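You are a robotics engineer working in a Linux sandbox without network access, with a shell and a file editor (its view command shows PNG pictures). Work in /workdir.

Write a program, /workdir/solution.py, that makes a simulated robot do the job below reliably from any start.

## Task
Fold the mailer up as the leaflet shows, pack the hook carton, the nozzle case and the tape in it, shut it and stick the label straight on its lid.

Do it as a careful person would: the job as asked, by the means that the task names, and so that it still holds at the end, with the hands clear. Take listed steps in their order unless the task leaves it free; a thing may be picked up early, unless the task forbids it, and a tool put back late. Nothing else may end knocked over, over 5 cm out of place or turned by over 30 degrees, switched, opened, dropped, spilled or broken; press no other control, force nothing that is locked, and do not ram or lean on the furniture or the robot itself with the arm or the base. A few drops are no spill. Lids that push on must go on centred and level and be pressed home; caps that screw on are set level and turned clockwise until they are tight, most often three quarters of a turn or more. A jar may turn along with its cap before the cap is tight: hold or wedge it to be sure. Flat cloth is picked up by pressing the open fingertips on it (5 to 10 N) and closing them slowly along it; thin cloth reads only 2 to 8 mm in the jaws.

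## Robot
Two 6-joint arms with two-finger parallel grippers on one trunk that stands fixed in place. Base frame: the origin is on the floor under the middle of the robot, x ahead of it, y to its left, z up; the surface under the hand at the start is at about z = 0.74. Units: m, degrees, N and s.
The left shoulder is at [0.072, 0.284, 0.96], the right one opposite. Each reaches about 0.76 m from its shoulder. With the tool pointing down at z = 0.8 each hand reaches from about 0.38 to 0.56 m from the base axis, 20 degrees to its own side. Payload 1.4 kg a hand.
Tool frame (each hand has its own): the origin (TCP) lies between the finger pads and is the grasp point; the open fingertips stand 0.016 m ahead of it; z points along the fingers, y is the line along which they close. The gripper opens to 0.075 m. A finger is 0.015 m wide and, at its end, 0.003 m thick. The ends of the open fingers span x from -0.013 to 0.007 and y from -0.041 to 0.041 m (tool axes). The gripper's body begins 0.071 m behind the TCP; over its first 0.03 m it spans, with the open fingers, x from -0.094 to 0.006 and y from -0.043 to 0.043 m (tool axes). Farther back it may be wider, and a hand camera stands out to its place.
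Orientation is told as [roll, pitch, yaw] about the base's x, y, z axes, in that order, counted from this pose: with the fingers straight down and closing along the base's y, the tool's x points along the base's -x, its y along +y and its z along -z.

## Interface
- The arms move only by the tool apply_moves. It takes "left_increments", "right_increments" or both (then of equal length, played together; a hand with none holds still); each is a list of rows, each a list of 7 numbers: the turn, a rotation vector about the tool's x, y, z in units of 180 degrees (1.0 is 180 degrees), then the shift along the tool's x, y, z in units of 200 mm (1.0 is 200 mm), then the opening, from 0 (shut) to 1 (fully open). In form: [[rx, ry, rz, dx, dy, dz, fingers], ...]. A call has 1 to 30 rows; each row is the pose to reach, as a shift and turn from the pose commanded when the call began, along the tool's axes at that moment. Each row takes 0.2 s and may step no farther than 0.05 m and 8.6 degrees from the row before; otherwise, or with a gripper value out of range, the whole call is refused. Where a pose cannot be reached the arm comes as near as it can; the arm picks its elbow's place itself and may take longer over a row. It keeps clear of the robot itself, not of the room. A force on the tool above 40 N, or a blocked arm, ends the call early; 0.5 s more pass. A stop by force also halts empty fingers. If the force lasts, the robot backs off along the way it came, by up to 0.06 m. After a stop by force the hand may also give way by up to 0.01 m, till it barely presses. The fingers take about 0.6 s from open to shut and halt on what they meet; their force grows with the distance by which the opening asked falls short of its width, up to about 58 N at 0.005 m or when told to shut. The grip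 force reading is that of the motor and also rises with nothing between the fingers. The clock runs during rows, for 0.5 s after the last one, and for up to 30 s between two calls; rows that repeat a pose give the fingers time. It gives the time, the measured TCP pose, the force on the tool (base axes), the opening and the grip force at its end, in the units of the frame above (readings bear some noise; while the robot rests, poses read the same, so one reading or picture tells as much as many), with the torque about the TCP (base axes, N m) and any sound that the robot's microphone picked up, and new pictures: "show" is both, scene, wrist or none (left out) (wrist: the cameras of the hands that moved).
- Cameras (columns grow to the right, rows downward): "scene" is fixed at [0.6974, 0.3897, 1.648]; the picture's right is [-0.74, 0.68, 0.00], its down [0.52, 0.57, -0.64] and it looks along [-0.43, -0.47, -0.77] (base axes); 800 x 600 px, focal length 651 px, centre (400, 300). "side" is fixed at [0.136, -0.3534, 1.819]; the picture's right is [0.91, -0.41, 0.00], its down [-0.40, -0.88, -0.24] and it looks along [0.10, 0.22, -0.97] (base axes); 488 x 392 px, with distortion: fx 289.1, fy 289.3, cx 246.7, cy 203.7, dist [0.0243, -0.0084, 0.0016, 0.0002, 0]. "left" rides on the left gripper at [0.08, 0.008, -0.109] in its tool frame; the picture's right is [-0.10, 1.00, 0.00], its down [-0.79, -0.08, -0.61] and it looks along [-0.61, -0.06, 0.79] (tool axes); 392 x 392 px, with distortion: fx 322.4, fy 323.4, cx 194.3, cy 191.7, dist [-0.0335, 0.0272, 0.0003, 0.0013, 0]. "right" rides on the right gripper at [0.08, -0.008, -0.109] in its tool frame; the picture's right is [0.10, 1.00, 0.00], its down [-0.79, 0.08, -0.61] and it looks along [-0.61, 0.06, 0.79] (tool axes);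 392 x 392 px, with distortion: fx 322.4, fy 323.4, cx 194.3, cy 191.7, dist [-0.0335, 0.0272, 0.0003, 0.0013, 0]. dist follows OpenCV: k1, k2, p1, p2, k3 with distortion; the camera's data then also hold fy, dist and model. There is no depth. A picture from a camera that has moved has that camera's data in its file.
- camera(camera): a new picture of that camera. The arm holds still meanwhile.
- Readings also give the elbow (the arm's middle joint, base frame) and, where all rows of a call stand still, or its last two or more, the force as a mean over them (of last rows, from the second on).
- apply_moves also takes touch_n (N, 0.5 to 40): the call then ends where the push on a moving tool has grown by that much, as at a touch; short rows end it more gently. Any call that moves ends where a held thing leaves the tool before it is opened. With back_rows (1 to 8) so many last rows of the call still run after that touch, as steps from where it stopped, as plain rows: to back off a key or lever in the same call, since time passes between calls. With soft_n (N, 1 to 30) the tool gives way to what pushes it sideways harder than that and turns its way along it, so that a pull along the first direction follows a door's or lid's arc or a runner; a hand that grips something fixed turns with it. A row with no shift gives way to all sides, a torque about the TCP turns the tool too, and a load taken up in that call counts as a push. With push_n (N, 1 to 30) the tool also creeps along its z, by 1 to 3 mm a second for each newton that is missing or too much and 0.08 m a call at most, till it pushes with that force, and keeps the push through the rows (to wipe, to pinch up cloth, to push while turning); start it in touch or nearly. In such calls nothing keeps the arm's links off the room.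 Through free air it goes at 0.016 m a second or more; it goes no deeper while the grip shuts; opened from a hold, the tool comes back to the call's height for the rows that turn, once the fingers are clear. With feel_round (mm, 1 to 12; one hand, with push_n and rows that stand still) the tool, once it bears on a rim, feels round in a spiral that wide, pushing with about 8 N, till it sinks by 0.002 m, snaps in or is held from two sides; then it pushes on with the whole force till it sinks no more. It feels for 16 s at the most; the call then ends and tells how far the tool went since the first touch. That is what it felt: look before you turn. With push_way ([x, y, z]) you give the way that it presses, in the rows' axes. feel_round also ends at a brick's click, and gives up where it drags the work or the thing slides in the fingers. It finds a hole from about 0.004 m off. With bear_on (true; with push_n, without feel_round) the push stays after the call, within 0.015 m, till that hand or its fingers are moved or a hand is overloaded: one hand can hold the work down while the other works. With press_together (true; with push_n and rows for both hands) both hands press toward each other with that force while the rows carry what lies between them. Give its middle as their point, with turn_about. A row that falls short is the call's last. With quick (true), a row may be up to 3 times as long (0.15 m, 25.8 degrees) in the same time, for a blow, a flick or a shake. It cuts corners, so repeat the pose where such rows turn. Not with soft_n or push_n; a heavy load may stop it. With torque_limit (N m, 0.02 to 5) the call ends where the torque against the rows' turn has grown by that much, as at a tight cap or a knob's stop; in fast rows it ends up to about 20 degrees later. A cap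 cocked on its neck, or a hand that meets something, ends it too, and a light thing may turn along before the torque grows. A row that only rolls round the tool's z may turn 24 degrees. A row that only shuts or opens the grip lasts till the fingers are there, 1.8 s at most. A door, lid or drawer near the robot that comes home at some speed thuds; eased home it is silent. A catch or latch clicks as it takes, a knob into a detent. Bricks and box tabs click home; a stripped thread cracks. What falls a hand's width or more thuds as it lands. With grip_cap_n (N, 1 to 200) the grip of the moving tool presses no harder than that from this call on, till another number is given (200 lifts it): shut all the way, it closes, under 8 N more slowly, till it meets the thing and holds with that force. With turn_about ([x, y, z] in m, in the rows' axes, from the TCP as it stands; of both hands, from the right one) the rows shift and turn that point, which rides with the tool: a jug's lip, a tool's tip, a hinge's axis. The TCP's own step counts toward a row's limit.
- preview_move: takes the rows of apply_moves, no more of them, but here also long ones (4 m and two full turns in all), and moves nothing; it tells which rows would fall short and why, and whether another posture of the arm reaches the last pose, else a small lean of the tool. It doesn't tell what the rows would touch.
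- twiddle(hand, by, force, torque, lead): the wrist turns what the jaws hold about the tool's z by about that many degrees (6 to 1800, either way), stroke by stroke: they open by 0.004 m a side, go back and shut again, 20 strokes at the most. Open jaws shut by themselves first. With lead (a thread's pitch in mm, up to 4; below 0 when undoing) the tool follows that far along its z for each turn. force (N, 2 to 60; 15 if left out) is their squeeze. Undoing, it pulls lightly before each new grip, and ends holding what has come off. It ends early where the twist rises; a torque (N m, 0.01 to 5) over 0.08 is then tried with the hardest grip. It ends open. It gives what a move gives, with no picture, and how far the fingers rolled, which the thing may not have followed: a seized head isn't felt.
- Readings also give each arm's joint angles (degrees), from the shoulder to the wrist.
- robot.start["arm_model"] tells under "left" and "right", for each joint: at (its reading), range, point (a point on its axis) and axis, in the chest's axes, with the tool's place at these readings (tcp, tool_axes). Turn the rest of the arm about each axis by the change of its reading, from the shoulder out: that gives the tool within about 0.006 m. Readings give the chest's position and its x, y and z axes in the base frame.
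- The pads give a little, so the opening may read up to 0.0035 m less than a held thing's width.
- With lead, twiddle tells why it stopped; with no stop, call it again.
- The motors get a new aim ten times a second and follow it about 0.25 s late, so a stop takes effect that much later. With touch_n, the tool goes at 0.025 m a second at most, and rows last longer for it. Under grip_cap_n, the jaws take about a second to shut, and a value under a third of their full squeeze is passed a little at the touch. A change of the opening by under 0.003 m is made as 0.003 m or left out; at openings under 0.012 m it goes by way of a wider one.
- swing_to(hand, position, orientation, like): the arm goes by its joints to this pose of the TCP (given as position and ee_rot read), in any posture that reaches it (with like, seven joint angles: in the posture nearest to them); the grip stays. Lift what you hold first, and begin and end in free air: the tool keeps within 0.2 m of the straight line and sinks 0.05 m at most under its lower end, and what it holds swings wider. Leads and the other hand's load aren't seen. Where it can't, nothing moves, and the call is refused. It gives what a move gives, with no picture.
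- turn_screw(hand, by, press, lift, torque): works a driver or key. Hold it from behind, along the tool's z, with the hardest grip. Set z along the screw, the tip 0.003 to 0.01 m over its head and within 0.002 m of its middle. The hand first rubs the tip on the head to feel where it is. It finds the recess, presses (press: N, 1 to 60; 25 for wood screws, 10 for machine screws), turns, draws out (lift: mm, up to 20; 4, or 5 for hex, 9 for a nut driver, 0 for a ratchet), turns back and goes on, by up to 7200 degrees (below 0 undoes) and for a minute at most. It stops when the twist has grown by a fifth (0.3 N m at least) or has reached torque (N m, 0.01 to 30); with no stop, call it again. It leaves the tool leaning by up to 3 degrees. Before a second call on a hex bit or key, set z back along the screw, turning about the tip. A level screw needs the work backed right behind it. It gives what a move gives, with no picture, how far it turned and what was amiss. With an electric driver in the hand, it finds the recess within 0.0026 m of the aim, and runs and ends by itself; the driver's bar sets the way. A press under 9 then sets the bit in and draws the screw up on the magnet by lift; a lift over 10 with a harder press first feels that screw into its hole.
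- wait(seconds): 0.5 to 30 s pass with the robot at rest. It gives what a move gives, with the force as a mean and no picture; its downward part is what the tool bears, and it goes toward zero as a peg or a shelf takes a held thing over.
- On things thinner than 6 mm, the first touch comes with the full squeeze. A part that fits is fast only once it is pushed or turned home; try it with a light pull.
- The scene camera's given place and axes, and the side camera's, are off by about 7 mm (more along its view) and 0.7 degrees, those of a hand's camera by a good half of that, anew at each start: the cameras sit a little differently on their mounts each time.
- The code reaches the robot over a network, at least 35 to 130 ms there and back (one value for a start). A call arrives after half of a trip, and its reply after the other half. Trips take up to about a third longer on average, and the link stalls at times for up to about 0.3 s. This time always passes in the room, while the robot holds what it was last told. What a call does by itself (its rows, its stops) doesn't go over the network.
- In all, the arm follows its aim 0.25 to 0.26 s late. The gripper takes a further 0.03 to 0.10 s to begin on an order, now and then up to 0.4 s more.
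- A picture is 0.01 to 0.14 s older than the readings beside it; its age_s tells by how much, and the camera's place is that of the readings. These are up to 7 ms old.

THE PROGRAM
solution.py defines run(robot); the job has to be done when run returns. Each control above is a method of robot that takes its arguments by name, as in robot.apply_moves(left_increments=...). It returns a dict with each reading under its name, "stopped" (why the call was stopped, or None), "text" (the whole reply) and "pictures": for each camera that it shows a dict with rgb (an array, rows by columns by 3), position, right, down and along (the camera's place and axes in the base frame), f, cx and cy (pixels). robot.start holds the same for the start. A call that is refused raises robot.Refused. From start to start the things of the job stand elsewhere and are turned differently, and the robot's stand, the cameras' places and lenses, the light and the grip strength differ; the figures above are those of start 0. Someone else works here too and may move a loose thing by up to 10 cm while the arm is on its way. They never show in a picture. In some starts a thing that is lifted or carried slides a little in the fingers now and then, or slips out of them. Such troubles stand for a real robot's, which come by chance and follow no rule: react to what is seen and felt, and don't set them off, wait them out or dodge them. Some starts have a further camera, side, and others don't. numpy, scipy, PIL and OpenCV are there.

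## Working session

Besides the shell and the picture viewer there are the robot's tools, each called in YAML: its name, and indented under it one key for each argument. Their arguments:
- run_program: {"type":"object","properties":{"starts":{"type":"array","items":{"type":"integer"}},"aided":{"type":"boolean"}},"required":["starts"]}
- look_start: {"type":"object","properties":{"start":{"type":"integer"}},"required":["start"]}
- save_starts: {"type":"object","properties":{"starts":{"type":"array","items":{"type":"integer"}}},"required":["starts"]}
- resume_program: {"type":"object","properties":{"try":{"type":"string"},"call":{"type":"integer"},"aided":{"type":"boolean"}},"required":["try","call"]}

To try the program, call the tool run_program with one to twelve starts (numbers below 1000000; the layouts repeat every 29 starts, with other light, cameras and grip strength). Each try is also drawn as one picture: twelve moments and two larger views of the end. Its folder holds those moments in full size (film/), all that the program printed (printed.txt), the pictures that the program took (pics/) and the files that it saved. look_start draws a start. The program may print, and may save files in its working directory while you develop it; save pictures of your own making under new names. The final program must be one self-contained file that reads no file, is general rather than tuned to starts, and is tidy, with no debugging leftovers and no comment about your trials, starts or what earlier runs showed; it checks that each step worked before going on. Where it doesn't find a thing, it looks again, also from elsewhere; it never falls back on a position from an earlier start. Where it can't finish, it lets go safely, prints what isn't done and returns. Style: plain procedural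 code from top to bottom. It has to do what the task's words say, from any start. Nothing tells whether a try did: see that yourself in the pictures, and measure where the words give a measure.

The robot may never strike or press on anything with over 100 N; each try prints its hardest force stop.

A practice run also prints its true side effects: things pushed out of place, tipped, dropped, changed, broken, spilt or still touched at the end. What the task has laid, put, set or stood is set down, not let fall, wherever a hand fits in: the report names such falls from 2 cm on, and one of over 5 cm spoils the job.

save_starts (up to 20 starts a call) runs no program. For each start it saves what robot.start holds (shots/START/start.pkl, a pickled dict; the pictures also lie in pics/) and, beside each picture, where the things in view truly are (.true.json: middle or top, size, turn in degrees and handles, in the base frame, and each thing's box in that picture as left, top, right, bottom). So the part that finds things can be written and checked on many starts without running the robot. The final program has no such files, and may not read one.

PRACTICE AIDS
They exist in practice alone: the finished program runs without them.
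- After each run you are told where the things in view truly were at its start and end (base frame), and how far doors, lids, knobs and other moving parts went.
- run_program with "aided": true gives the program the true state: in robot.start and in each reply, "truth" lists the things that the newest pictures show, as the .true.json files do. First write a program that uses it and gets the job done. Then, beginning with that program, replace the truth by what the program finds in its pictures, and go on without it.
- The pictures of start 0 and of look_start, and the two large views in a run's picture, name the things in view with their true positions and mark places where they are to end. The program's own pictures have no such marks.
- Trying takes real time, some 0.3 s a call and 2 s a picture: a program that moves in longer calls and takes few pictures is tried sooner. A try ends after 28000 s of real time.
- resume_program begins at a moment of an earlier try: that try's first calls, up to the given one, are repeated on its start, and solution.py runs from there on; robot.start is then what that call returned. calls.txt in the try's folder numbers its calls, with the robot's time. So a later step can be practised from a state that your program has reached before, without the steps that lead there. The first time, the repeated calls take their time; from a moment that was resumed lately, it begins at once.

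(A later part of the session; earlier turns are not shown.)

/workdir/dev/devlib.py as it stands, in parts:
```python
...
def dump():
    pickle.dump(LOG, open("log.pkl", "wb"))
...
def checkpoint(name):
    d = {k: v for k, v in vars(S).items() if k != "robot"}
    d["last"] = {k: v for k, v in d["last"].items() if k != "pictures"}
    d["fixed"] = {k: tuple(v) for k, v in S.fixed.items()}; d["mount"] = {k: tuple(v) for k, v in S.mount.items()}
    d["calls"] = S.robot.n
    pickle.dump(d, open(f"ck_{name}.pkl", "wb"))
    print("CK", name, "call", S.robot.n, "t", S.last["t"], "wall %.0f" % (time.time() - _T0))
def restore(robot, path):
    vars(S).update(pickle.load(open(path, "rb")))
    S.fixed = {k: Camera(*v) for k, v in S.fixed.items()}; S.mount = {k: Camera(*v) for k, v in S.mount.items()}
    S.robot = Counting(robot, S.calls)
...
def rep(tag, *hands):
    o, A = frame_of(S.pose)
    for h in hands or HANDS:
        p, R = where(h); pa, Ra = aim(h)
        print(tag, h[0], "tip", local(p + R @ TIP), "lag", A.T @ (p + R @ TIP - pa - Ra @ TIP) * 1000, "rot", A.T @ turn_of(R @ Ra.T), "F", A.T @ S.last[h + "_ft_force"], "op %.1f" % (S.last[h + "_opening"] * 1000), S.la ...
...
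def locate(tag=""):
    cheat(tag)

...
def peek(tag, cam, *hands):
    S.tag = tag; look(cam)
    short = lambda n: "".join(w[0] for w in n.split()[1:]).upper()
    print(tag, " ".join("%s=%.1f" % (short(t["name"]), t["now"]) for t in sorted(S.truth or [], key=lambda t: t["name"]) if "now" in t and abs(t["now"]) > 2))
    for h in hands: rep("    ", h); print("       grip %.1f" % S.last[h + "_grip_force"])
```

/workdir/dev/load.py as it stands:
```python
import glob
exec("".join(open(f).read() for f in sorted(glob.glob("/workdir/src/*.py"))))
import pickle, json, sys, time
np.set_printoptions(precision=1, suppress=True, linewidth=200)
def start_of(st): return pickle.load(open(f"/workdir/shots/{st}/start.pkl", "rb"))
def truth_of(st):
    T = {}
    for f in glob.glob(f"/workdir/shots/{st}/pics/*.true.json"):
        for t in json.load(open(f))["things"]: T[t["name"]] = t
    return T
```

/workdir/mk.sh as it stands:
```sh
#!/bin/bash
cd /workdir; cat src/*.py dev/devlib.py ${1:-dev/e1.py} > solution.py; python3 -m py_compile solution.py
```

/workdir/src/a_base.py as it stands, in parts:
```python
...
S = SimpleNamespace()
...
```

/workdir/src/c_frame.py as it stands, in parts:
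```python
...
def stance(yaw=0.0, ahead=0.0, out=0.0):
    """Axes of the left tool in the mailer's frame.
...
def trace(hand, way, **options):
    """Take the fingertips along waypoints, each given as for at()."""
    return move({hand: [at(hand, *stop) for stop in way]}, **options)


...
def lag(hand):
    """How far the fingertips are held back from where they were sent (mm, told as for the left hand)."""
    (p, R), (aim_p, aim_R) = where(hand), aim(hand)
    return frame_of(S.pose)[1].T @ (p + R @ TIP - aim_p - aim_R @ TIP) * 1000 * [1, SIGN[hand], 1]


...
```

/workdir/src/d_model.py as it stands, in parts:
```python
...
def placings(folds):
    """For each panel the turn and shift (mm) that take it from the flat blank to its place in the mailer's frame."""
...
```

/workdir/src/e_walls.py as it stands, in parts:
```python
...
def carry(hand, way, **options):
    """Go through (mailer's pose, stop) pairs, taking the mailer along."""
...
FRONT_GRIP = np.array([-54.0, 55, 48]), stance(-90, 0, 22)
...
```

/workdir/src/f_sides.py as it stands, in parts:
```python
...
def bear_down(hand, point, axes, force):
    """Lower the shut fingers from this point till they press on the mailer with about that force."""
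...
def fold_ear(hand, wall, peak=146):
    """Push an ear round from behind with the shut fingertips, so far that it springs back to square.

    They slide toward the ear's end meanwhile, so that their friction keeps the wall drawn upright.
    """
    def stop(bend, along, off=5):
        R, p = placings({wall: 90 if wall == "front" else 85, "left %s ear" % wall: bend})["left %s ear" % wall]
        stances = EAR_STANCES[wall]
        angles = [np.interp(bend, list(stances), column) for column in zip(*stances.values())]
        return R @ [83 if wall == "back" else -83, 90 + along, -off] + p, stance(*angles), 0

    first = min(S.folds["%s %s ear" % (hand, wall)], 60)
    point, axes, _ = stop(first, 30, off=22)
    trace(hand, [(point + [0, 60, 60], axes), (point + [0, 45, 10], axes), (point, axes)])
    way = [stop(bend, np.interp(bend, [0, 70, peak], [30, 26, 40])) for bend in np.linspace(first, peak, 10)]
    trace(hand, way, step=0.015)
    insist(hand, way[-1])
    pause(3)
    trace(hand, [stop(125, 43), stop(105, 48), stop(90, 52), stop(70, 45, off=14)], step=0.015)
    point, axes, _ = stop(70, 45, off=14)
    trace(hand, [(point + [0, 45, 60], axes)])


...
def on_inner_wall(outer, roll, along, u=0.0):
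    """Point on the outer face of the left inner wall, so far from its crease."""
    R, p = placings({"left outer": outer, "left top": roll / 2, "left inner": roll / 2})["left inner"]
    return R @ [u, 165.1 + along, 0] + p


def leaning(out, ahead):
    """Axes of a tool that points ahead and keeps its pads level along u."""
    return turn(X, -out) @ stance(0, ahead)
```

```bash
cd /workdir && cat dev/p2.py dev/reach.py; python3 dev/p2.py
```

```text
exec(open("/workdir/dev/load.py").read())
def rect(c, size, yaw):
    return np.array(c[:2]) + np.array([[1, 1], [1, -1], [-1, -1], [-1, 1]]) * np.array(size[:2]) / 2 @ turn(Z, yaw)[:2, :2].T
def dense(P): return np.vstack([a + (b - a) * np.linspace(0, 1, 30)[:, None] for a, b in zip(P, np.roll(P, -1, 0))])
LAY = []
for st in range(29):
    T = truth_of(st); m = T["mailer"]
    it = np.array([T[n]["centre"][:2] for n in ("hook carton", "nozzle case", "tape")])
    c = it.mean(0); d = np.linalg.svd(it - c)[2][0]
    tray = rect(c, (0.26, 0.13), np.degrees(np.arctan2(d[1], d[0])))
    l = T["label"]; fc = np.array(l["centre"][:2]) + 0.037 * turn(Z, l["yaw"] + 90)[:2, 0]
    feeder = rect(fc, (0.12, 0.118), l["yaw"] + 90)
    LAY.append((np.array([*m["centre"][:2], m["yaw"] + 90]), tray, feeder, it, l))
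    foot = np.array(both_sides([(-118, 140), (-55, 160), (-48, 227), (48, 227), (55, 160), (65, 140)])) / 1000
    def free(x, y, yaw):
        P = np.float32(foot @ turn(Z, yaw)[:2, :2].T + [x, y])
        return min(-cv2.pointPolygonTest(P, tuple(map(float, p)), True) for p in np.vstack([dense(tray), dense(feeder)]))
    ys = np.arange(-0.25, 0.2, 0.01); out = []
    for x, yaw in ((0.43, 18), (0.35, 10), (0.35, -15), (0.39, 0), (0.43, -18)):
        ok = [y for y in ys if free(x, y, yaw) > 0.025]; out.append("%5.2f..%5.2f" % (ok[0], ok[-1]) if ok else "     -      ")
    if __name__ == "__main__": print("%2d" % st, "%.2f %5.2f %3.0f" % tuple(LAY[-1][0]), "tray %.2f %.2f" % tuple(c), "feeder %.2f %.2f %3.0f |" % (*fc, l["yaw"] + 90), *out, sep="  ")
exec(open("/workdir/dev/load.py").read())
S.errors = {h: np.zeros(17) for h in HANDS}
POSES = []
for st in range(29):
    m = truth_of(st)["mailer"]; POSES.append(np.array([*m["centre"][:2], m["yaw"] + 90]))
def rooms(hand, way, poses=None):
    out = []
    for pose in POSES if poses is None else poses:
        S.pose = pose
        worst = (99, 0, 0)
        for i, w in enumerate(way):
            p, R, _ = at(hand, *w); q = joints(hand, p, R)
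            r = np.array([-9.0]) if q is None else np.minimum(q - LIMITS[:, 0], LIMITS[:, 1] - q)
            worst = min(worst, (r.min(), 0 if q is None else r.argmin() + 1, i))
        out.append(worst)
    return out
def table(name, hand, way, poses=None):
    r = rooms(hand, way, poses)
    print("%-22s" % name, "min %3.0f" % min(r)[0], " ".join("%d:%.0f(j%d@%d)" % (st, *x) for st, x in enumerate(r) if x[0] < 4))
 0  0.31 -0.11  21  tray 0.38 -0.48  feeder 0.38 0.28  -8 |  -0.11..-0.05  -0.08..-0.04  -0.12..-0.04  -0.07..-0.04  -0.08..-0.03
 1  0.44 -0.13 -11  tray 0.51 -0.43  feeder 0.46 0.30 -27 |  -0.06..-0.01  -0.15.. 0.02  -0.25..-0.01  -0.14..-0.02  -0.17..-0.03
 2  0.32 -0.11  -2  tray 0.46 -0.45  feeder 0.40 0.25 -17 |  -0.11..-0.07  -0.14..-0.06  -0.16..-0.06  -0.12..-0.08  -0.13..-0.07
 3  0.38  0.00  -3  tray 0.49 -0.39  feeder 0.42 0.35 -30 |   0.00.. 0.03  -0.02.. 0.05  -0.15.. 0.03  -0.01.. 0.02  -0.01.. 0.02
 4  0.27 -0.08  -6  tray 0.36 -0.38  feeder 0.32 0.37  11 |  -0.02.. 0.06   0.02.. 0.05   0.02.. 0.05   0.02.. 0.06   0.00.. 0.12
 5  0.35  0.02  13  tray 0.42 -0.35  feeder 0.41 0.40  -9 |   0.03.. 0.08   0.04.. 0.08  -0.06.. 0.08   0.05.. 0.07   0.05.. 0.07
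 6  0.32  0.00  19  tray 0.38 -0.33  feeder 0.42 0.35 -26 |  -0.02.. 0.03   0.02.. 0.05   0.02.. 0.03   0.01.. 0.02   0.00.. 0.01
 7  0.41 -0.07  31  tray 0.60 -0.38  feeder 0.46 0.36   4 |  -0.07.. 0.04  -0.25.. 0.12  -0.25.. 0.05  -0.09.. 0.04  -0.15.. 0.04
 8  0.37 -0.13 -18  tray 0.49 -0.44  feeder 0.44 0.31  14 |  -0.07..-0.02  -0.06.. 0.06  -0.15..-0.01  -0.05..-0.02  -0.06..-0.01
 9  0.46 -0.05   4  tray 0.56 -0.40  feeder 0.56 0.37  -2 |  -0.03.. 0.19  -0.25.. 0.19  -0.25.. 0.19  -0.08.. 0.19  -0.11.. 0.06
10  0.43 -0.18 -11  tray 0.62 -0.46  feeder 0.50 0.25 -11 |  -0.11..-0.04  -0.25.. 0.12  -0.25..-0.04  -0.25..-0.05  -0.25..-0.06
11  0.29  0.02  -4  tray 0.43 -0.31  feeder 0.34 0.42  -2 |   0.08.. 0.10   0.04.. 0.10  -0.04.. 0.10   0.06.. 0.11   0.03.. 0.16
12  0.26 -0.09 -23  tray 0.25 -0.44  feeder 0.37 0.32  25 |  -0.14.. 0.00  -0.07..-0.02  -0.06..-0.02  -0.07..-0.02  -0.09.. 0.03
13  0.36 -0.14 -15  tray 0.47 -0.43  feeder 0.45 0.24   1 |  -0.11..-0.08  -0.13..-0.02  -0.13..-0.07  -0.12..-0.08  -0.12..-0.08
14  0.42  0.05   1  tray 0.53 -0.30  feeder 0.48 0.43   3 |   0.09.. 0.12   0.05.. 0.19  -0.10.. 0.12   0.06.. 0.11   0.05.. 0.11
15  0.35 -0.13 -12  tray 0.54 -0.37  feeder 0.48 0.26  -3 |  -0.06..-0.06  -0.07.. 0.05  -0.15..-0.04  -0.06..-0.05  -0.06..-0.06
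16  0.47  0.00  -5  tray 0.50 -0.36  feeder 0.57 0.36   7 |   0.03.. 0.19   0.02.. 0.19  -0.21.. 0.19   0.03.. 0.19  -0.01.. 0.05
17  0.38  0.09  -6  tray 0.40 -0.28  feeder 0.48 0.45 -21 |   0.06.. 0.15   0.12.. 0.19   0.10.. 0.16   0.12.. 0.15   0.11.. 0.13
18  0.36  0.04  -5  tray 0.45 -0.30  feeder 0.49 0.42   6 |   0.02.. 0.12   0.01.. 0.19   0.01.. 0.11   0.02.. 0.09   0.02.. 0.09
19  0.33  0.04  14  tray 0.43 -0.32  feeder 0.42 0.38  -8 |   0.03.. 0.06   0.00.. 0.07  -0.02.. 0.07   0.01.. 0.06   0.00.. 0.06
20  0.33 -0.06  13  tray 0.36 -0.39  feeder 0.37 0.30 -11 |  -0.08..-0.03  -0.06..-0.02  -0.06..-0.02  -0.07..-0.02  -0.07.. 0.03
21  0.26 -0.10   0  tray 0.36 -0.39  feeder 0.36 0.29 -32 |       -             -        -0.06..-0.05       -        -0.04.. 0.01
22  0.43  0.07   5  tray 0.59 -0.27  feeder 0.45 0.47  -5 |   0.02.. 0.15  -0.08.. 0.18  -0.25.. 0.16  -0.07.. 0.15  -0.12.. 0.15
23  0.31  0.07   1  tray 0.52 -0.33  feeder 0.37 0.42  19 |   0.00.. 0.11   0.00.. 0.09  -0.08.. 0.09   0.00.. 0.09   0.01.. 0.12
24  0.35 -0.05 -20  tray 0.42 -0.38  feeder 0.46 0.37 -24 |  -0.05.. 0.07  -0.06.. 0.10  -0.06.. 0.07  -0.06.. 0.06  -0.06.. 0.04
25  0.30 -0.02  -6  tray 0.33 -0.40  feeder 0.41 0.38  -7 |  -0.06.. 0.06   0.01.. 0.06   0.01.. 0.06   0.00.. 0.06  -0.01.. 0.05
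26  0.41  0.01 -16  tray 0.48 -0.35  feeder 0.50 0.39  15 |   0.04.. 0.13   0.04.. 0.19  -0.03.. 0.08   0.05.. 0.06   0.04.. 0.05
27  0.31 -0.05  -4  tray 0.52 -0.33  feeder 0.37 0.38  -7 |   0.05.. 0.06   0.02.. 0.06  -0.11.. 0.06   0.03.. 0.06   0.02.. 0.10
28  0.33  0.00   4  tray 0.49 -0.29  feeder 0.39 0.38   2 |   0.03.. 0.06   0.03.. 0.05   0.02.. 0.05   0.03.. 0.06   0.03.. 0.06
```

```bash
cd /workdir && sed -n '/^def run/,$p' runs/053_start28/solution.py; cat runs/053_start28/printed.txt; sed -n '/^def run/,$p' runs/055_start28/solution.py; cat runs/055_start28/printed.txt
```

```text
def run(robot):
    restore(robot, "/workdir/runs/050_start28/ck_a.pkl")
    trace("right", [((60, 200, 130), stance(0, 0, 30), 0)])
    fold_ear("right", "back"); locate("back ear")
    fold_ear("right", "front"); locate("front ear"); checkpoint("a")
    dump()
peak t158 moved [0. 0.] 0 tilt 0 RFE=10 back=69 RBE=135 RW=-16 front=90
back ear t165 moved [0. 0.] 0 tilt 0 RFE=10 back=69 RBE=78 RW=-16 front=90
peak t174 moved [0. 0.] 0 tilt 0 RFE=139 back=69 RBE=78 RW=-16? front=90
front ear t181 moved [0. 0.] 0 tilt 0 RFE=80 back=69? RBE=78 RW=-16? front=90
CK a call 120 t 181.1 wall 107
def run(robot):
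    restore(robot, "/workdir/runs/053_start28/ck_a.pkl")
    hand = "right"
    trace(hand, [((20, 200, 170), stance(0, 10, 45), 0)])
    stand_back_wall(hand); locate("stood")
    def pad(out, z): return (0, 227.3 + out, z), stance(0, 3, 8), 55, 1
    trace(hand, [((20, 220, 130), stance(0, 3, 25), 55), pad(10, 50), pad(10, 12)]); checkpoint("a")
    trace(hand, [pad(10, -5)], step=0.005)
    floor = lag(hand)[2] - 5
    trace(hand, [pad(9, floor - 0.5), pad(-14, floor - 0.5)], step=0.005)
    def st(A, BC, al, out, ah, op): return on_inner_wall(A, BC, al) + [0, 0, floor - 1], leaning(out, ah), op, 1
    trace(hand, [st(3, 10, 48, 8, 3, 55), st(8, 20, 48, 12, 3, 55), st(15, 25, 48, 20, 3, 55)], step=0.02); locate("15"); rep("", hand)
    trace(hand, [st(30, 30, 48, 35, 10, 55)], step=0.02); locate("30"); rep("", hand)
    trace(hand, [st(45, 30, 48, 40, 15, 50), st(60, 30, 48, 40, 20, 45)], step=0.02); locate("60"); rep("", hand)
    trace(hand, [st(75, 30, 48, 40, 25, 45), st(90, 35, 48, 40, 25, 45)], step=0.02); locate("90"); rep("", hand)
    trace(hand, [st(60, 20, 48, 40, 20, 45), st(30, 10, 55, 45, 15, 55), st(25, 0, 90, 45, 15, 55)], step=0.02); locate("off"); rep("", hand); checkpoint("b")
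    dump()
stood t189 moved [0. 0.] 0 tilt 0 RFE=80? back=82 RBE=78? RW=-16 front=90
CK a call 127 t 192.0 wall 32
15 t197 moved [0. 0.] 0 tilt 0 RFE=80 RO=8 RT=13 RI=13 back=83 RBE=78 RW=-16 front=90
 r tip [   0.2 -186.4   55.1] lag [  0.2 -12.4  -3.7] rot [-3.6 -0.4  0.4] F [ 2.8 -3.2 -1.8] op 55.5 
30 t198 moved [0. 0.] 0 tilt 0 RFE=81 RO=22 RT=22 RI=15 back=83 RBE=78 RW=-16 front=90
 r tip [   0.1 -162.    90.1] lag [ 0.1 -4.9 -3.6] rot [-1.7  0.   0. ] F [ 2.7 -1.9 -1.8] op 55.5 
60 t200 moved [0. 0.] 0 tilt 0 RFE=87 RO=57 RT=21 RI=12 back=80 RBE=81 RW=-16 front=90
 r tip [   1.2 -114.4  123.3] lag [ 1.2 -2.5 -1.9] rot [-0.4  0.2 -0.1] F [ 4.5  0.  -0.7] op 44.7 
90 t202 moved [0. 0.] 0 tilt 0 RFE=90 RO=90 RT=22 RI=11 back=78 RBE=90 RW=-16 front=90
 r tip [  0.8 -50.9 124.4] lag [ 0.8 -3.1 -1.6] rot [-0.5  0.1  0. ] F [-4.1 -4.   1. ] op 44.7 
off t204 moved [0. 0.] 0 tilt 0 RFE=90? RO=42 RT=9 RI=4 back=78 RBE=90? RW=-16? front=90
 r tip [   0.4 -221.5   87. ] lag [ 0.5 -0.4  0.8] rot [-0.1  0.1  0.1] F [-2.9  1.3  0.1] op 54.6 
CK b call 144 t 204.5 wall 75
```

```bash
cd /workdir && cat > dev/e2.py <<'EOF'
def run(robot):
    restore(robot, "/workdir/runs/055_start28/ck_b.pkl")
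    hand = "right"; A = leaning(0, 40)
    trace(hand, [((0, 190, 150), leaning(20, 25), 28), ((-15, 94, 110), A, 28), ((14, 94, 75), A, 28)]); locate("above")
    trace(hand, [((14, 94, 32), A, 28)], step=0.015); peek("down", hand, hand); checkpoint("a")
    trace(hand, [((14, 90, 32), A, 0)], rest=4, grip_cap_n=8); peek("cap", hand, hand)
    for z in (22, 14, 8):
        trace(hand, [((13, 90, z), A, 0)], step=0.004); peek("z %d" % z, hand, hand)
    trace(hand, [((13, 90, 8), A, 0)], rest=2, grip_cap_n=200); peek("firm", hand, hand)
    point, axes = FRONT_GRIP
    trace("left", [(point, axes, 0)]); trace("left", [(point, axes, 45)], rest=2)
    trace("left", [(point - 60 * axes[:, 2], axes, 45), ((60, 200, 150), stance(0, 0, 30), 0)]); locate("released"); peek("rel", hand, hand); checkpoint("b")
    dump()
EOF
./mk.sh dev/e2.py
```

```text
(no output)
```

resume_program:
  try: "055_start28"
  call: 144
  aided: true

```text
start 28: the program ran to its end; ended at 221 s after 21 calls; force stops 0; side effects: order box right front ear is still touched; order box right back ear is still touched; picture: runs/069_start28/film.png
truly, at the start (base frame, m): mailer middle [0.33, 0.002, 0.741], turned -86.0 degrees; hook carton middle [0.574, -0.285, 0.752], turned -83.0 degrees; mailer inside top [0.334, 0.002, 0.743], turned -86.0 degrees; nozzle case middle [0.494, -0.289, 0.752], turned -93.0 degrees; tape middle [0.414, -0.293, 0.752], turned 93.0 degrees; label middle [0.349, 0.374, 0.815], turned -88.0 degrees; mailer left outer wall middle [0.321, 0.127, 0.741], turned to -0.0 degrees (shut 90.0, open 0.0); mailer left wall top middle [0.319, 0.163, 0.741], turned to 0.0 degrees (shut 90.0, open 0.0); mailer left back ear middle [0.407,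 0.121, 0.741], turned to 0.0 degrees (shut 90.0, open 0.0); mailer left front ear middle [0.237, 0.109, 0.741], turned to -0.0 degrees (shut 90.0, open 0.0); mailer left inner wall middle [0.316, 0.198, 0.741], turned to 0.0 degrees (shut 90.0, open 0.0); mailer back wall middle [0.416, 0.007, 0.741], turned to -0.0 degrees (shut 90.0, open 0.0); mailer front wall middle [0.244, -0.004, 0.741], turned to 0.0 degrees (shut 90.0, open 0.0); mailer left lid wing middle [0.494, 0.119, 0.741], turned to 0.0 degrees (shut 90.0, open 0.0); mailer lid middle [0.501, 0.013, 0.741], turned to -0.0 degrees (shut 90.0, open 0.0); mailer right outer wall middle [0.338, -0.124, 0.741], turned to -0.0 degrees (shut 90.0, open 0.0)
truly, at the end (base frame, m): mailer middle [0.395, 0.049, 0.742], turned -82.0 degrees; hook carton middle [0.574, -0.285, 0.752], turned -83.0 degrees; mailer inside top [0.399, 0.049, 0.744], turned -82.0 degrees; nozzle case middle [0.494, -0.289, 0.752], turned -93.0 degrees; tape middle [0.414, -0.293, 0.752], turned 93.0 degrees; label middle [0.349, 0.374, 0.815], turned -88.0 degrees; mailer right back ear middle [0.436, -0.036, 0.772], turned to 90.7 degrees (shut 90.0, open 0.0); mailer right outer wall middle [0.412, -0.068, 0.763], turned to 41.7 degrees (shut 90.0, open 0.0); mailer right front ear middle [0.378, -0.045, 0.773], turned to 90.8 degrees (shut 90.0, open 0.0); mailer right wall top middle [0.415, -0.094, 0.787], turned to 9.3 degrees (shut 90.0, open 0.0); mailer right inner wall middle [0.418, -0.115, 0.816], turned to 3.7 degrees (shut 90.0, open 0.0); mailer back wall middle [0.447, 0.056, 0.775], turned to 92.5 degrees (shut 90.0, open 0.0); mailer front wall middle [0.342, 0.041, 0.775], turned to 90.2 degrees (shut 90.0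, open 0.0); mailer left lid wing middle [0.43, 0.159, 0.861], turned to 0.1 degrees (shut 90.0, open 0.0); mailer right lid wing middle [0.466, -0.049, 0.859], turned to -16.3 degrees (shut 90.0, open 0.0); mailer lid middle [0.445, 0.055, 0.86], turned to -1.4 degrees (shut 90.0, open 0.0)
truly, parts that move: mailer left outer wall turns from 90 (shut) to 0 (open) degrees: -0 at the start, -0 to 0.7 on the way, 0.6 at the end; mailer left wall top turns from 90 (shut) to 0 (open) degrees: 0 at the start, 0 to 1.1 on the way, 1.1 at the end; mailer left back ear turns from 90 (shut) to 0 (open) degrees: 0 at the start, 0 to 0.6 on the way, 0.6 at the end; mailer left front ear turns from 90 (shut) to 0 (open) degrees: -0 at the start, -0 to 1.1 on the way, 1.1 at the end; mailer left inner wall turns from 90 (shut) to 0 (open) degrees: 0 at the start, 0 to 0 on the way, 0 at the end; mailer back wall turns from 90 (shut) to 0 (open) degrees: -0 at the start, -0 to 92.6 on the way, 92.5 at the end; mailer front wall turns from 90 (shut) to 0 (open) degrees: 0 at the start, 0 to 90.3 on the way, 90.2 at the end; mailer left lid wing turns from 90 (shut) to 0 (open) degrees: 0 at the start, 0 to 0.1 on the way, 0.1 at the end
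above t207 moved [0. 0.] 0 tilt 0 RFE=85 RO=42 RT=9 RI=4 back=78 RBE=78 RW=-16 front=90
down BW=78.5 FW=89.9 RBE=77.8 RFE=85.4 RIW=3.7 RLW=-16.3 ROW=41.8 RWT=9.4
     r tip [ 14.7 -94.5  34.3] lag [ 0.7 -0.5  2.3] rot [-0.1 -0.1 -0. ] F [-1.8 -0.9  0.9] op 27.6 
       grip 0.1
CK a call 149 t 208.7 wall 12
cap BW=78.3 FW=89.9 RBE=88.1 RFE=87.6 RIW=3.7 RLW=-16.3 ROW=41.8 RWT=9.4
     r tip [ 13.6 -90.4  33.8] lag [-0.4 -0.4  1.8] rot [-0.  -0.1  0.2] F [ 2.8  1.3 -0.9] op 3.0 
       grip 3.3
z 22 BW=84.8 FW=89.8 RBE=90.6 RFE=90.7 RIW=3.7 RLW=-16.3 ROW=41.7 RWT=9.3
     r tip [ 13.9 -89.7  27.2] lag [0.9 0.3 5.2] rot [ 0.  -0.6 -0.2] F [-3.7 -1.6  8.4] op 2.7 
       grip 10.2
z 14 BW=91.3 FW=90.3 RBE=90.7 RFE=90.8 RIW=3.7 RLW=-16.3 ROW=41.7 RWT=9.3
     r tip [ 13.5 -89.6  18.7] lag [0.5 0.4 4.7] rot [ 0.  -0.5 -0.3] F [-5.1 -2.3  8.8] op 3.0 
       grip 10.0
z 8 BW=92.5 FW=90.2 RBE=90.9 RFE=91.0 RIW=3.7 RLW=-16.3 ROW=41.7 RWT=9.3
     r tip [ 14.7 -89.6  13.8] lag [1.7 0.4 5.8] rot [ 0.1 -0.9 -0.3] F [-4.5 -1.6 11.1] op 2.7 
       grip 9.8
firm BW=92.6 FW=90.2 RBE=90.9 RFE=91.0 RIW=3.7 RLW=-16.3 ROW=41.7 RWT=9.3
     r tip [ 14.7 -89.5  13.9] lag [1.7 0.5 5.9] rot [ 0.1 -1.  -0.2] F [-4.4 -0.8 11.2] op 2.1 
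       grip 57.0
released t221 moved [4.5 3.5] 1 tilt 1 RFE=91 RO=42 RT=9 RI=4 back=92 RBE=91 RW=-16 front=90
rel BW=92.5 FW=90.2 RBE=90.7 RFE=90.8 RIW=3.7 RLW=-16.3 ROW=41.7 RWT=9.3
     r tip [ 10.6 -90.1  13.7] lag [3.7 3.5 5.7] rot [ 0.8 -1.1 -0. ] F [-4.6 -3.1  8.5] op 2.1 
       grip 57.3
CK b call 165 t 221.2 wall 49
```

```bash
cd /workdir && python3 - <<'EOF'
s = open("src/f_sides.py").read()
s = s.replace('placings({wall: 90 if wall == "front" else 85, "left %s ear" % wall: bend})', 'placings({wall: upright, "left %s ear" % wall: bend})')
s = s.replace('''    first = min(S.folds["%s %s ear" % (hand, wall)], 60)
''', '''    upright = np.clip(S.folds[wall], 85, 90)
    first = min(S.folds["%s %s ear" % (hand, wall)], 60)
''')
s += '''

def raise_side(hand):
    """Take the flat side panel up by its cut edge and crease its outer wall, which springs half way back."""
    def edge(out, z):
        return (0, 227.3 + out, z), stance(0, 3, 8), 55, 1

    def face(outer, roll, along, out, ahead, opening):
        return on_inner_wall(outer, roll, along) + [0, 0, floor - 1], leaning(out, ahead), opening, 1

    trace(hand, [((20, 220, 130), stance(0, 3, 25), 55), edge(10, 50), edge(10, 12)])
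    trace(hand, [edge(10, -5)], step=0.005)
    floor = lag(hand)[2] - 5
    trace(hand, [edge(9, floor - 0.5), edge(-14, floor - 0.5)], step=0.005)
    trace(hand, [face(3, 10, 48, 8, 3, 55), face(8, 20, 48, 12, 3, 55), face(15, 25, 48, 20, 3, 55)], step=0.02)
    rep("edge", hand)
    trace(hand, [face(30, 30, 48, 35, 10, 55), face(45, 30, 48, 40, 15, 50), face(60, 30, 48, 40, 20, 45),
                 face(75, 30, 48, 40, 25, 45), face(90, 35, 48, 40, 25, 45)], step=0.02)
    trace(hand, [face(60, 20, 48, 40, 20, 45), face(30, 10, 55, 45, 15, 55), face(25, 0, 90, 45, 15, 55)], step=0.02)


def pinch_ears(hand):
    """Take both ears of a side where their ends meet. Sliding down them lightly draws both walls upright."""
    axes = leaning(0, 40)
    trace(hand, [((0, 190, 150), leaning(20, 25), 28), ((-15, 94, 110), axes, 28), ((14, 94, 75), axes, 28)])
    trace(hand, [((14, 94, 32), axes, 28)], step=0.015)
    trace(hand, [((14, 90, 32), axes, 0)], rest=4, grip_cap_n=8)
    trace(hand, [((13, 90, 12), axes, 0)], step=0.004)
    trace(hand, [((13, 90, 12), axes, 0)], rest=2, grip_cap_n=200)
    bear_down(hand, (13, 90, 12), axes, 19)


def roll_side(hand):
    """Roll the side wall over the ears; a light pinch that slides down it draws the tabs into their slots."""
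    def face(outer, roll, along, out, ahead, opening):
        axes = leaning(out, ahead)
        return on_inner_wall(outer, roll, along, -5) + 3 * axes[:, 1], axes, opening, -1

    axes = leaning(0, 25)
    trace(hand, [((0, 235, 75), leaning(50, 15), 0)])
    trace(hand, [face(25, 5, 45, 50, 15, 0), face(45, 15, 45, 50, 15, 0), face(70, 20, 40, 45, 20, 0),
                 face(90, 35, 28, 30, 25, 10), face(90, 60, 22, 15, 25, 30)], step=0.02)
    trace(hand, [((-5, v, z), axes, opening, -1) for v, z, opening in (
        (68, 68, 36), (68, 58, 34), (68, 50, 32), (70, 34, 29), (74, 24, 24), (80, 20, 17))], step=0.008)
    peek("rolled", hand, hand)
    trace(hand, [((-5, 90, 22), axes, 0)], rest=3, grip_cap_n=10)
    peek("light", hand, hand)
    trace(hand, [((-5, 90, 2), axes, 0)], step=0.004)
    peek("slid", hand, hand)
'''
open("src/f_sides.py", "w").write(s)
EOF
cat > dev/e2.py <<'EOF'
def run(robot):
    restore(robot, "/workdir/runs/069_start28/ck_b.pkl")
    axes = leaning(0, 40)
    carry("right", [((0.39, -0.02, 0), ((11, 90, 9), axes, 0))], step=0.015); locate("carried"); rep("", "right")
    bear_down("right", (11, 90, 9), axes, 19)
    fold_ear("left", "back"); locate("back ear")
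    fold_ear("left", "front"); locate("front ear"); checkpoint("a")
    raise_side("left"); locate("raised"); checkpoint("b")
    roll_side("left"); checkpoint("c")
    dump()
EOF
./mk.sh dev/e2.py
```

```text
(no output)
```

resume_program:
  try: "069_start28"
  call: 165
  aided: true

```text
start 28: the program ran to its end; ended at 280 s after 39 calls; force stops 0; side effects: order box right front ear is still touched; order box right back ear is still touched; order box left front ear is still touched; order box left dust is still touched; picture: runs/070_start28/film.png
truly, at the start (base frame, m): mailer middle [0.33, 0.002, 0.741], turned -86.0 degrees; hook carton middle [0.574, -0.285, 0.752], turned -83.0 degrees; mailer inside top [0.334, 0.002, 0.743], turned -86.0 degrees; nozzle case middle [0.494, -0.289, 0.752], turned -93.0 degrees; tape middle [0.414, -0.293, 0.752], turned 93.0 degrees; label middle [0.349, 0.374, 0.815], turned -88.0 degrees; mailer left outer wall middle [0.321, 0.127, 0.741], turned to -0.0 degrees (shut 90.0, open 0.0); mailer left wall top middle [0.319, 0.163, 0.741], turned to 0.0 degrees (shut 90.0, open 0.0); mailer left back ear middle [0.407, 0.121, 0.741], turned to 0.0 degrees (shut 90.0, open 0.0); mailer left front ear middle [0.237, 0.109, 0.741], turned to -0.0 degrees (shut 90.0, open 0.0); mailer left inner wall middle [0.316, 0.198, 0.741], turned to 0.0 degrees (shut 90.0, open 0.0); mailer back wall middle [0.416, 0.007, 0.741], turned to -0.0 degrees (shut 90.0, open 0.0); mailer front wall middle [0.244, -0.004, 0.741], turned to 0.0 degrees (shut 90.0, open 0.0); mailer left lid wing middle [0.494, 0.119, 0.741], turned to 0.0 degrees (shut 90.0, open 0.0); mailer lid middle [0.501, 0.013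, 0.741], turned to -0.0 degrees (shut 90.0, open 0.0); mailer right outer wall middle [0.338, -0.124, 0.741], turned to -0.0 degrees (shut 90.0, open 0.0)
truly, at the end (base frame, m): mailer middle [0.423, -0.015, 0.741], turned -95.0 degrees; hook carton middle [0.574, -0.285, 0.752], turned -83.0 degrees; mailer inside top [0.427, -0.015, 0.743], turned -95.0 degrees; nozzle case middle [0.494, -0.289, 0.752], turned -93.0 degrees; tape middle [0.414, -0.293, 0.752], turned 93.0 degrees; label middle [0.349, 0.374, 0.815], turned -88.0 degrees; mailer right outer wall middle [0.413, -0.132, 0.763], turned to 41.6 degrees (shut 90.0, open 0.0); mailer right back ear middle [0.444, -0.108, 0.772], turned to 88.0 degrees (shut 90.0, open 0.0); mailer right front ear middle [0.385, -0.103, 0.773], turned to 87.5 degrees (shut 90.0, open 0.0); mailer left front ear middle [0.389, 0.1, 0.773], turned to 23.6 degrees (shut 90.0, open 0.0); mailer left outer wall middle [0.434, 0.111, 0.742], turned to 0.0 degrees (shut 90.0, open 0.0); mailer right wall top middle [0.411, -0.159, 0.787], turned to 9.3 degrees (shut 90.0, open 0.0); mailer left back ear middle [0.465, 0.085, 0.772], turned to 54.8 degrees (shut 90.0, open 0.0); mailer left wall top middle [0.437, 0.146, 0.743], turned to 20.0 degrees (shut 90.0, open 0.0); mailer right inner wall middle [0.409, -0.179, 0.816], turned to 3.7 degrees (shut 90.0, open 0.0); mailer front wall middle [0.369, -0.01, 0.774], turned to 89.6 degrees (shut 90.0, open 0.0)
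truly, parts that move: mailer left outer wall turns from 90 (shut) to 0 (open) degrees: -0 at the start, -0 to 1.1 on the way, 0 at the end; mailer left wall top turns from 90 (shut) to 0 (open) degrees: 0 at the start, 0 to 28.2 on the way, 20 at the end; mailer left back ear turns from 90 (shut) to 0 (open) degrees: 0 at the start, 0 to 126.2 on the way, 54.8 at the end; mailer left front ear turns from 90 (shut) to 0 (open) degrees: -0 at the start, -0 to 140.9 on the way, 23.6 at the end; mailer left inner wall turns from 90 (shut) to 0 (open) degrees: 0 at the start, -1.3 to 14.8 on the way, -1.3 at the end; mailer back wall turns from 90 (shut) to 0 (open) degrees: -0 at the start, -0 to 92.6 on the way, 92.5 at the end; mailer front wall turns from 90 (shut) to 0 (open) degrees: 0 at the start, 0 to 90.3 on the way, 89.6 at the end; mailer left lid wing turns from 90 (shut) to 0 (open) degrees: 0 at the start, 0 to 130.1 on the way, 104.7 at the end
carried t223 moved [6.3 9.9] 0 tilt 3 RFE=91 RO=42 RT=9 RI=4 back=93 RBE=91 RW=-16 front=90
 r tip [ 11.3 -91.3  13.7] lag [7.2 8.6 4.7] rot [ 2.4 -1.8 -0. ] F [1.1 4.  4.9] op 2.1 
back ear t240 moved [11.  -6.1] 0 tilt 0 RFE=92 RO=42 RT=9 RI=4 back=92 RBE=92 RW=-16? front=90 LW=62
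front ear t256 moved [2. 1.] -1 tilt 0 LFE=81 RFE=91 RO=42 RT=9 RI=4 back=92 RBE=91 RW=-16? front=90 LW=75
CK a call 188 t 255.9 wall 141
edge l tip [ -1.9 183.6  56.4] lag [-1.9  9.5 -2.5] rot [ 2.6  0.2 -0.1] F [ 4.9  0.5 -1. ] op 54.9 
raised t269 moved [-1. -0.] 0 tilt 0 LFE=81? LT=20 RFE=91 RO=42 RT=9 RI=4 back=92 RBE=91 RW=-16 front=90 LW=75?
CK b call 196 t 269.1 wall 175
rolled FW=89.7 LBE=54.8 LFE=37.4 LWT=20.0 RBE=88.0 RFE=87.5 RIW=3.7 ROW=41.6 RWT=9.3
     l tip [-0.8 85.2 23.8] lag [ 4.2 -3.3  3.8] rot [-0.6 -1.2 -0. ] F [ 0.  -0.5  3.8] op 17.1 
       grip 0.0
light FW=89.7 LBE=54.8 LFE=46.2 LWT=20.0 RBE=88.0 RFE=87.5 RIW=3.7 ROW=41.6 RWT=9.3
     l tip [-3.6 88.4 22.5] lag [ 1.4 -1.6  0.5] rot [-0.2 -0.  -0.3] F [-2.2  0.8  1.1] op 0.0 
       grip 15.9
slid FW=89.6 LBE=54.8 LFE=23.6 LWT=20.0 RBE=88.0 RFE=87.5 RIW=3.7 ROW=41.6 RWT=9.3
     l tip [-0.5 86.7  7.4] lag [ 4.5 -3.3  5.4] rot [-0.8 -1.   0.2] F [-2.6  2.3  9.7] op 0.0 
       grip 16.6
CK c call 204 t 280.0 wall 209
```

```bash
cd /workdir && python3 dev/show.py 070; python3 dev/show.py 070 "[0,2,4,6,1,3,5,7]" 400 4
```

```text
[(0, 'carried', 'scene'), (1, 'carried', 'side'), (2, 'back ear', 'scene'), (3, 'back ear', 'side'), (4, 'front ear', 'scene'), (5, 'front ear', 'side'), (6, 'raised', 'scene'), (7, 'raised', 'side'), (8, 'rolled', 'left'), (9, 'light', 'left'), (10, 'slid', 'left')]
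```

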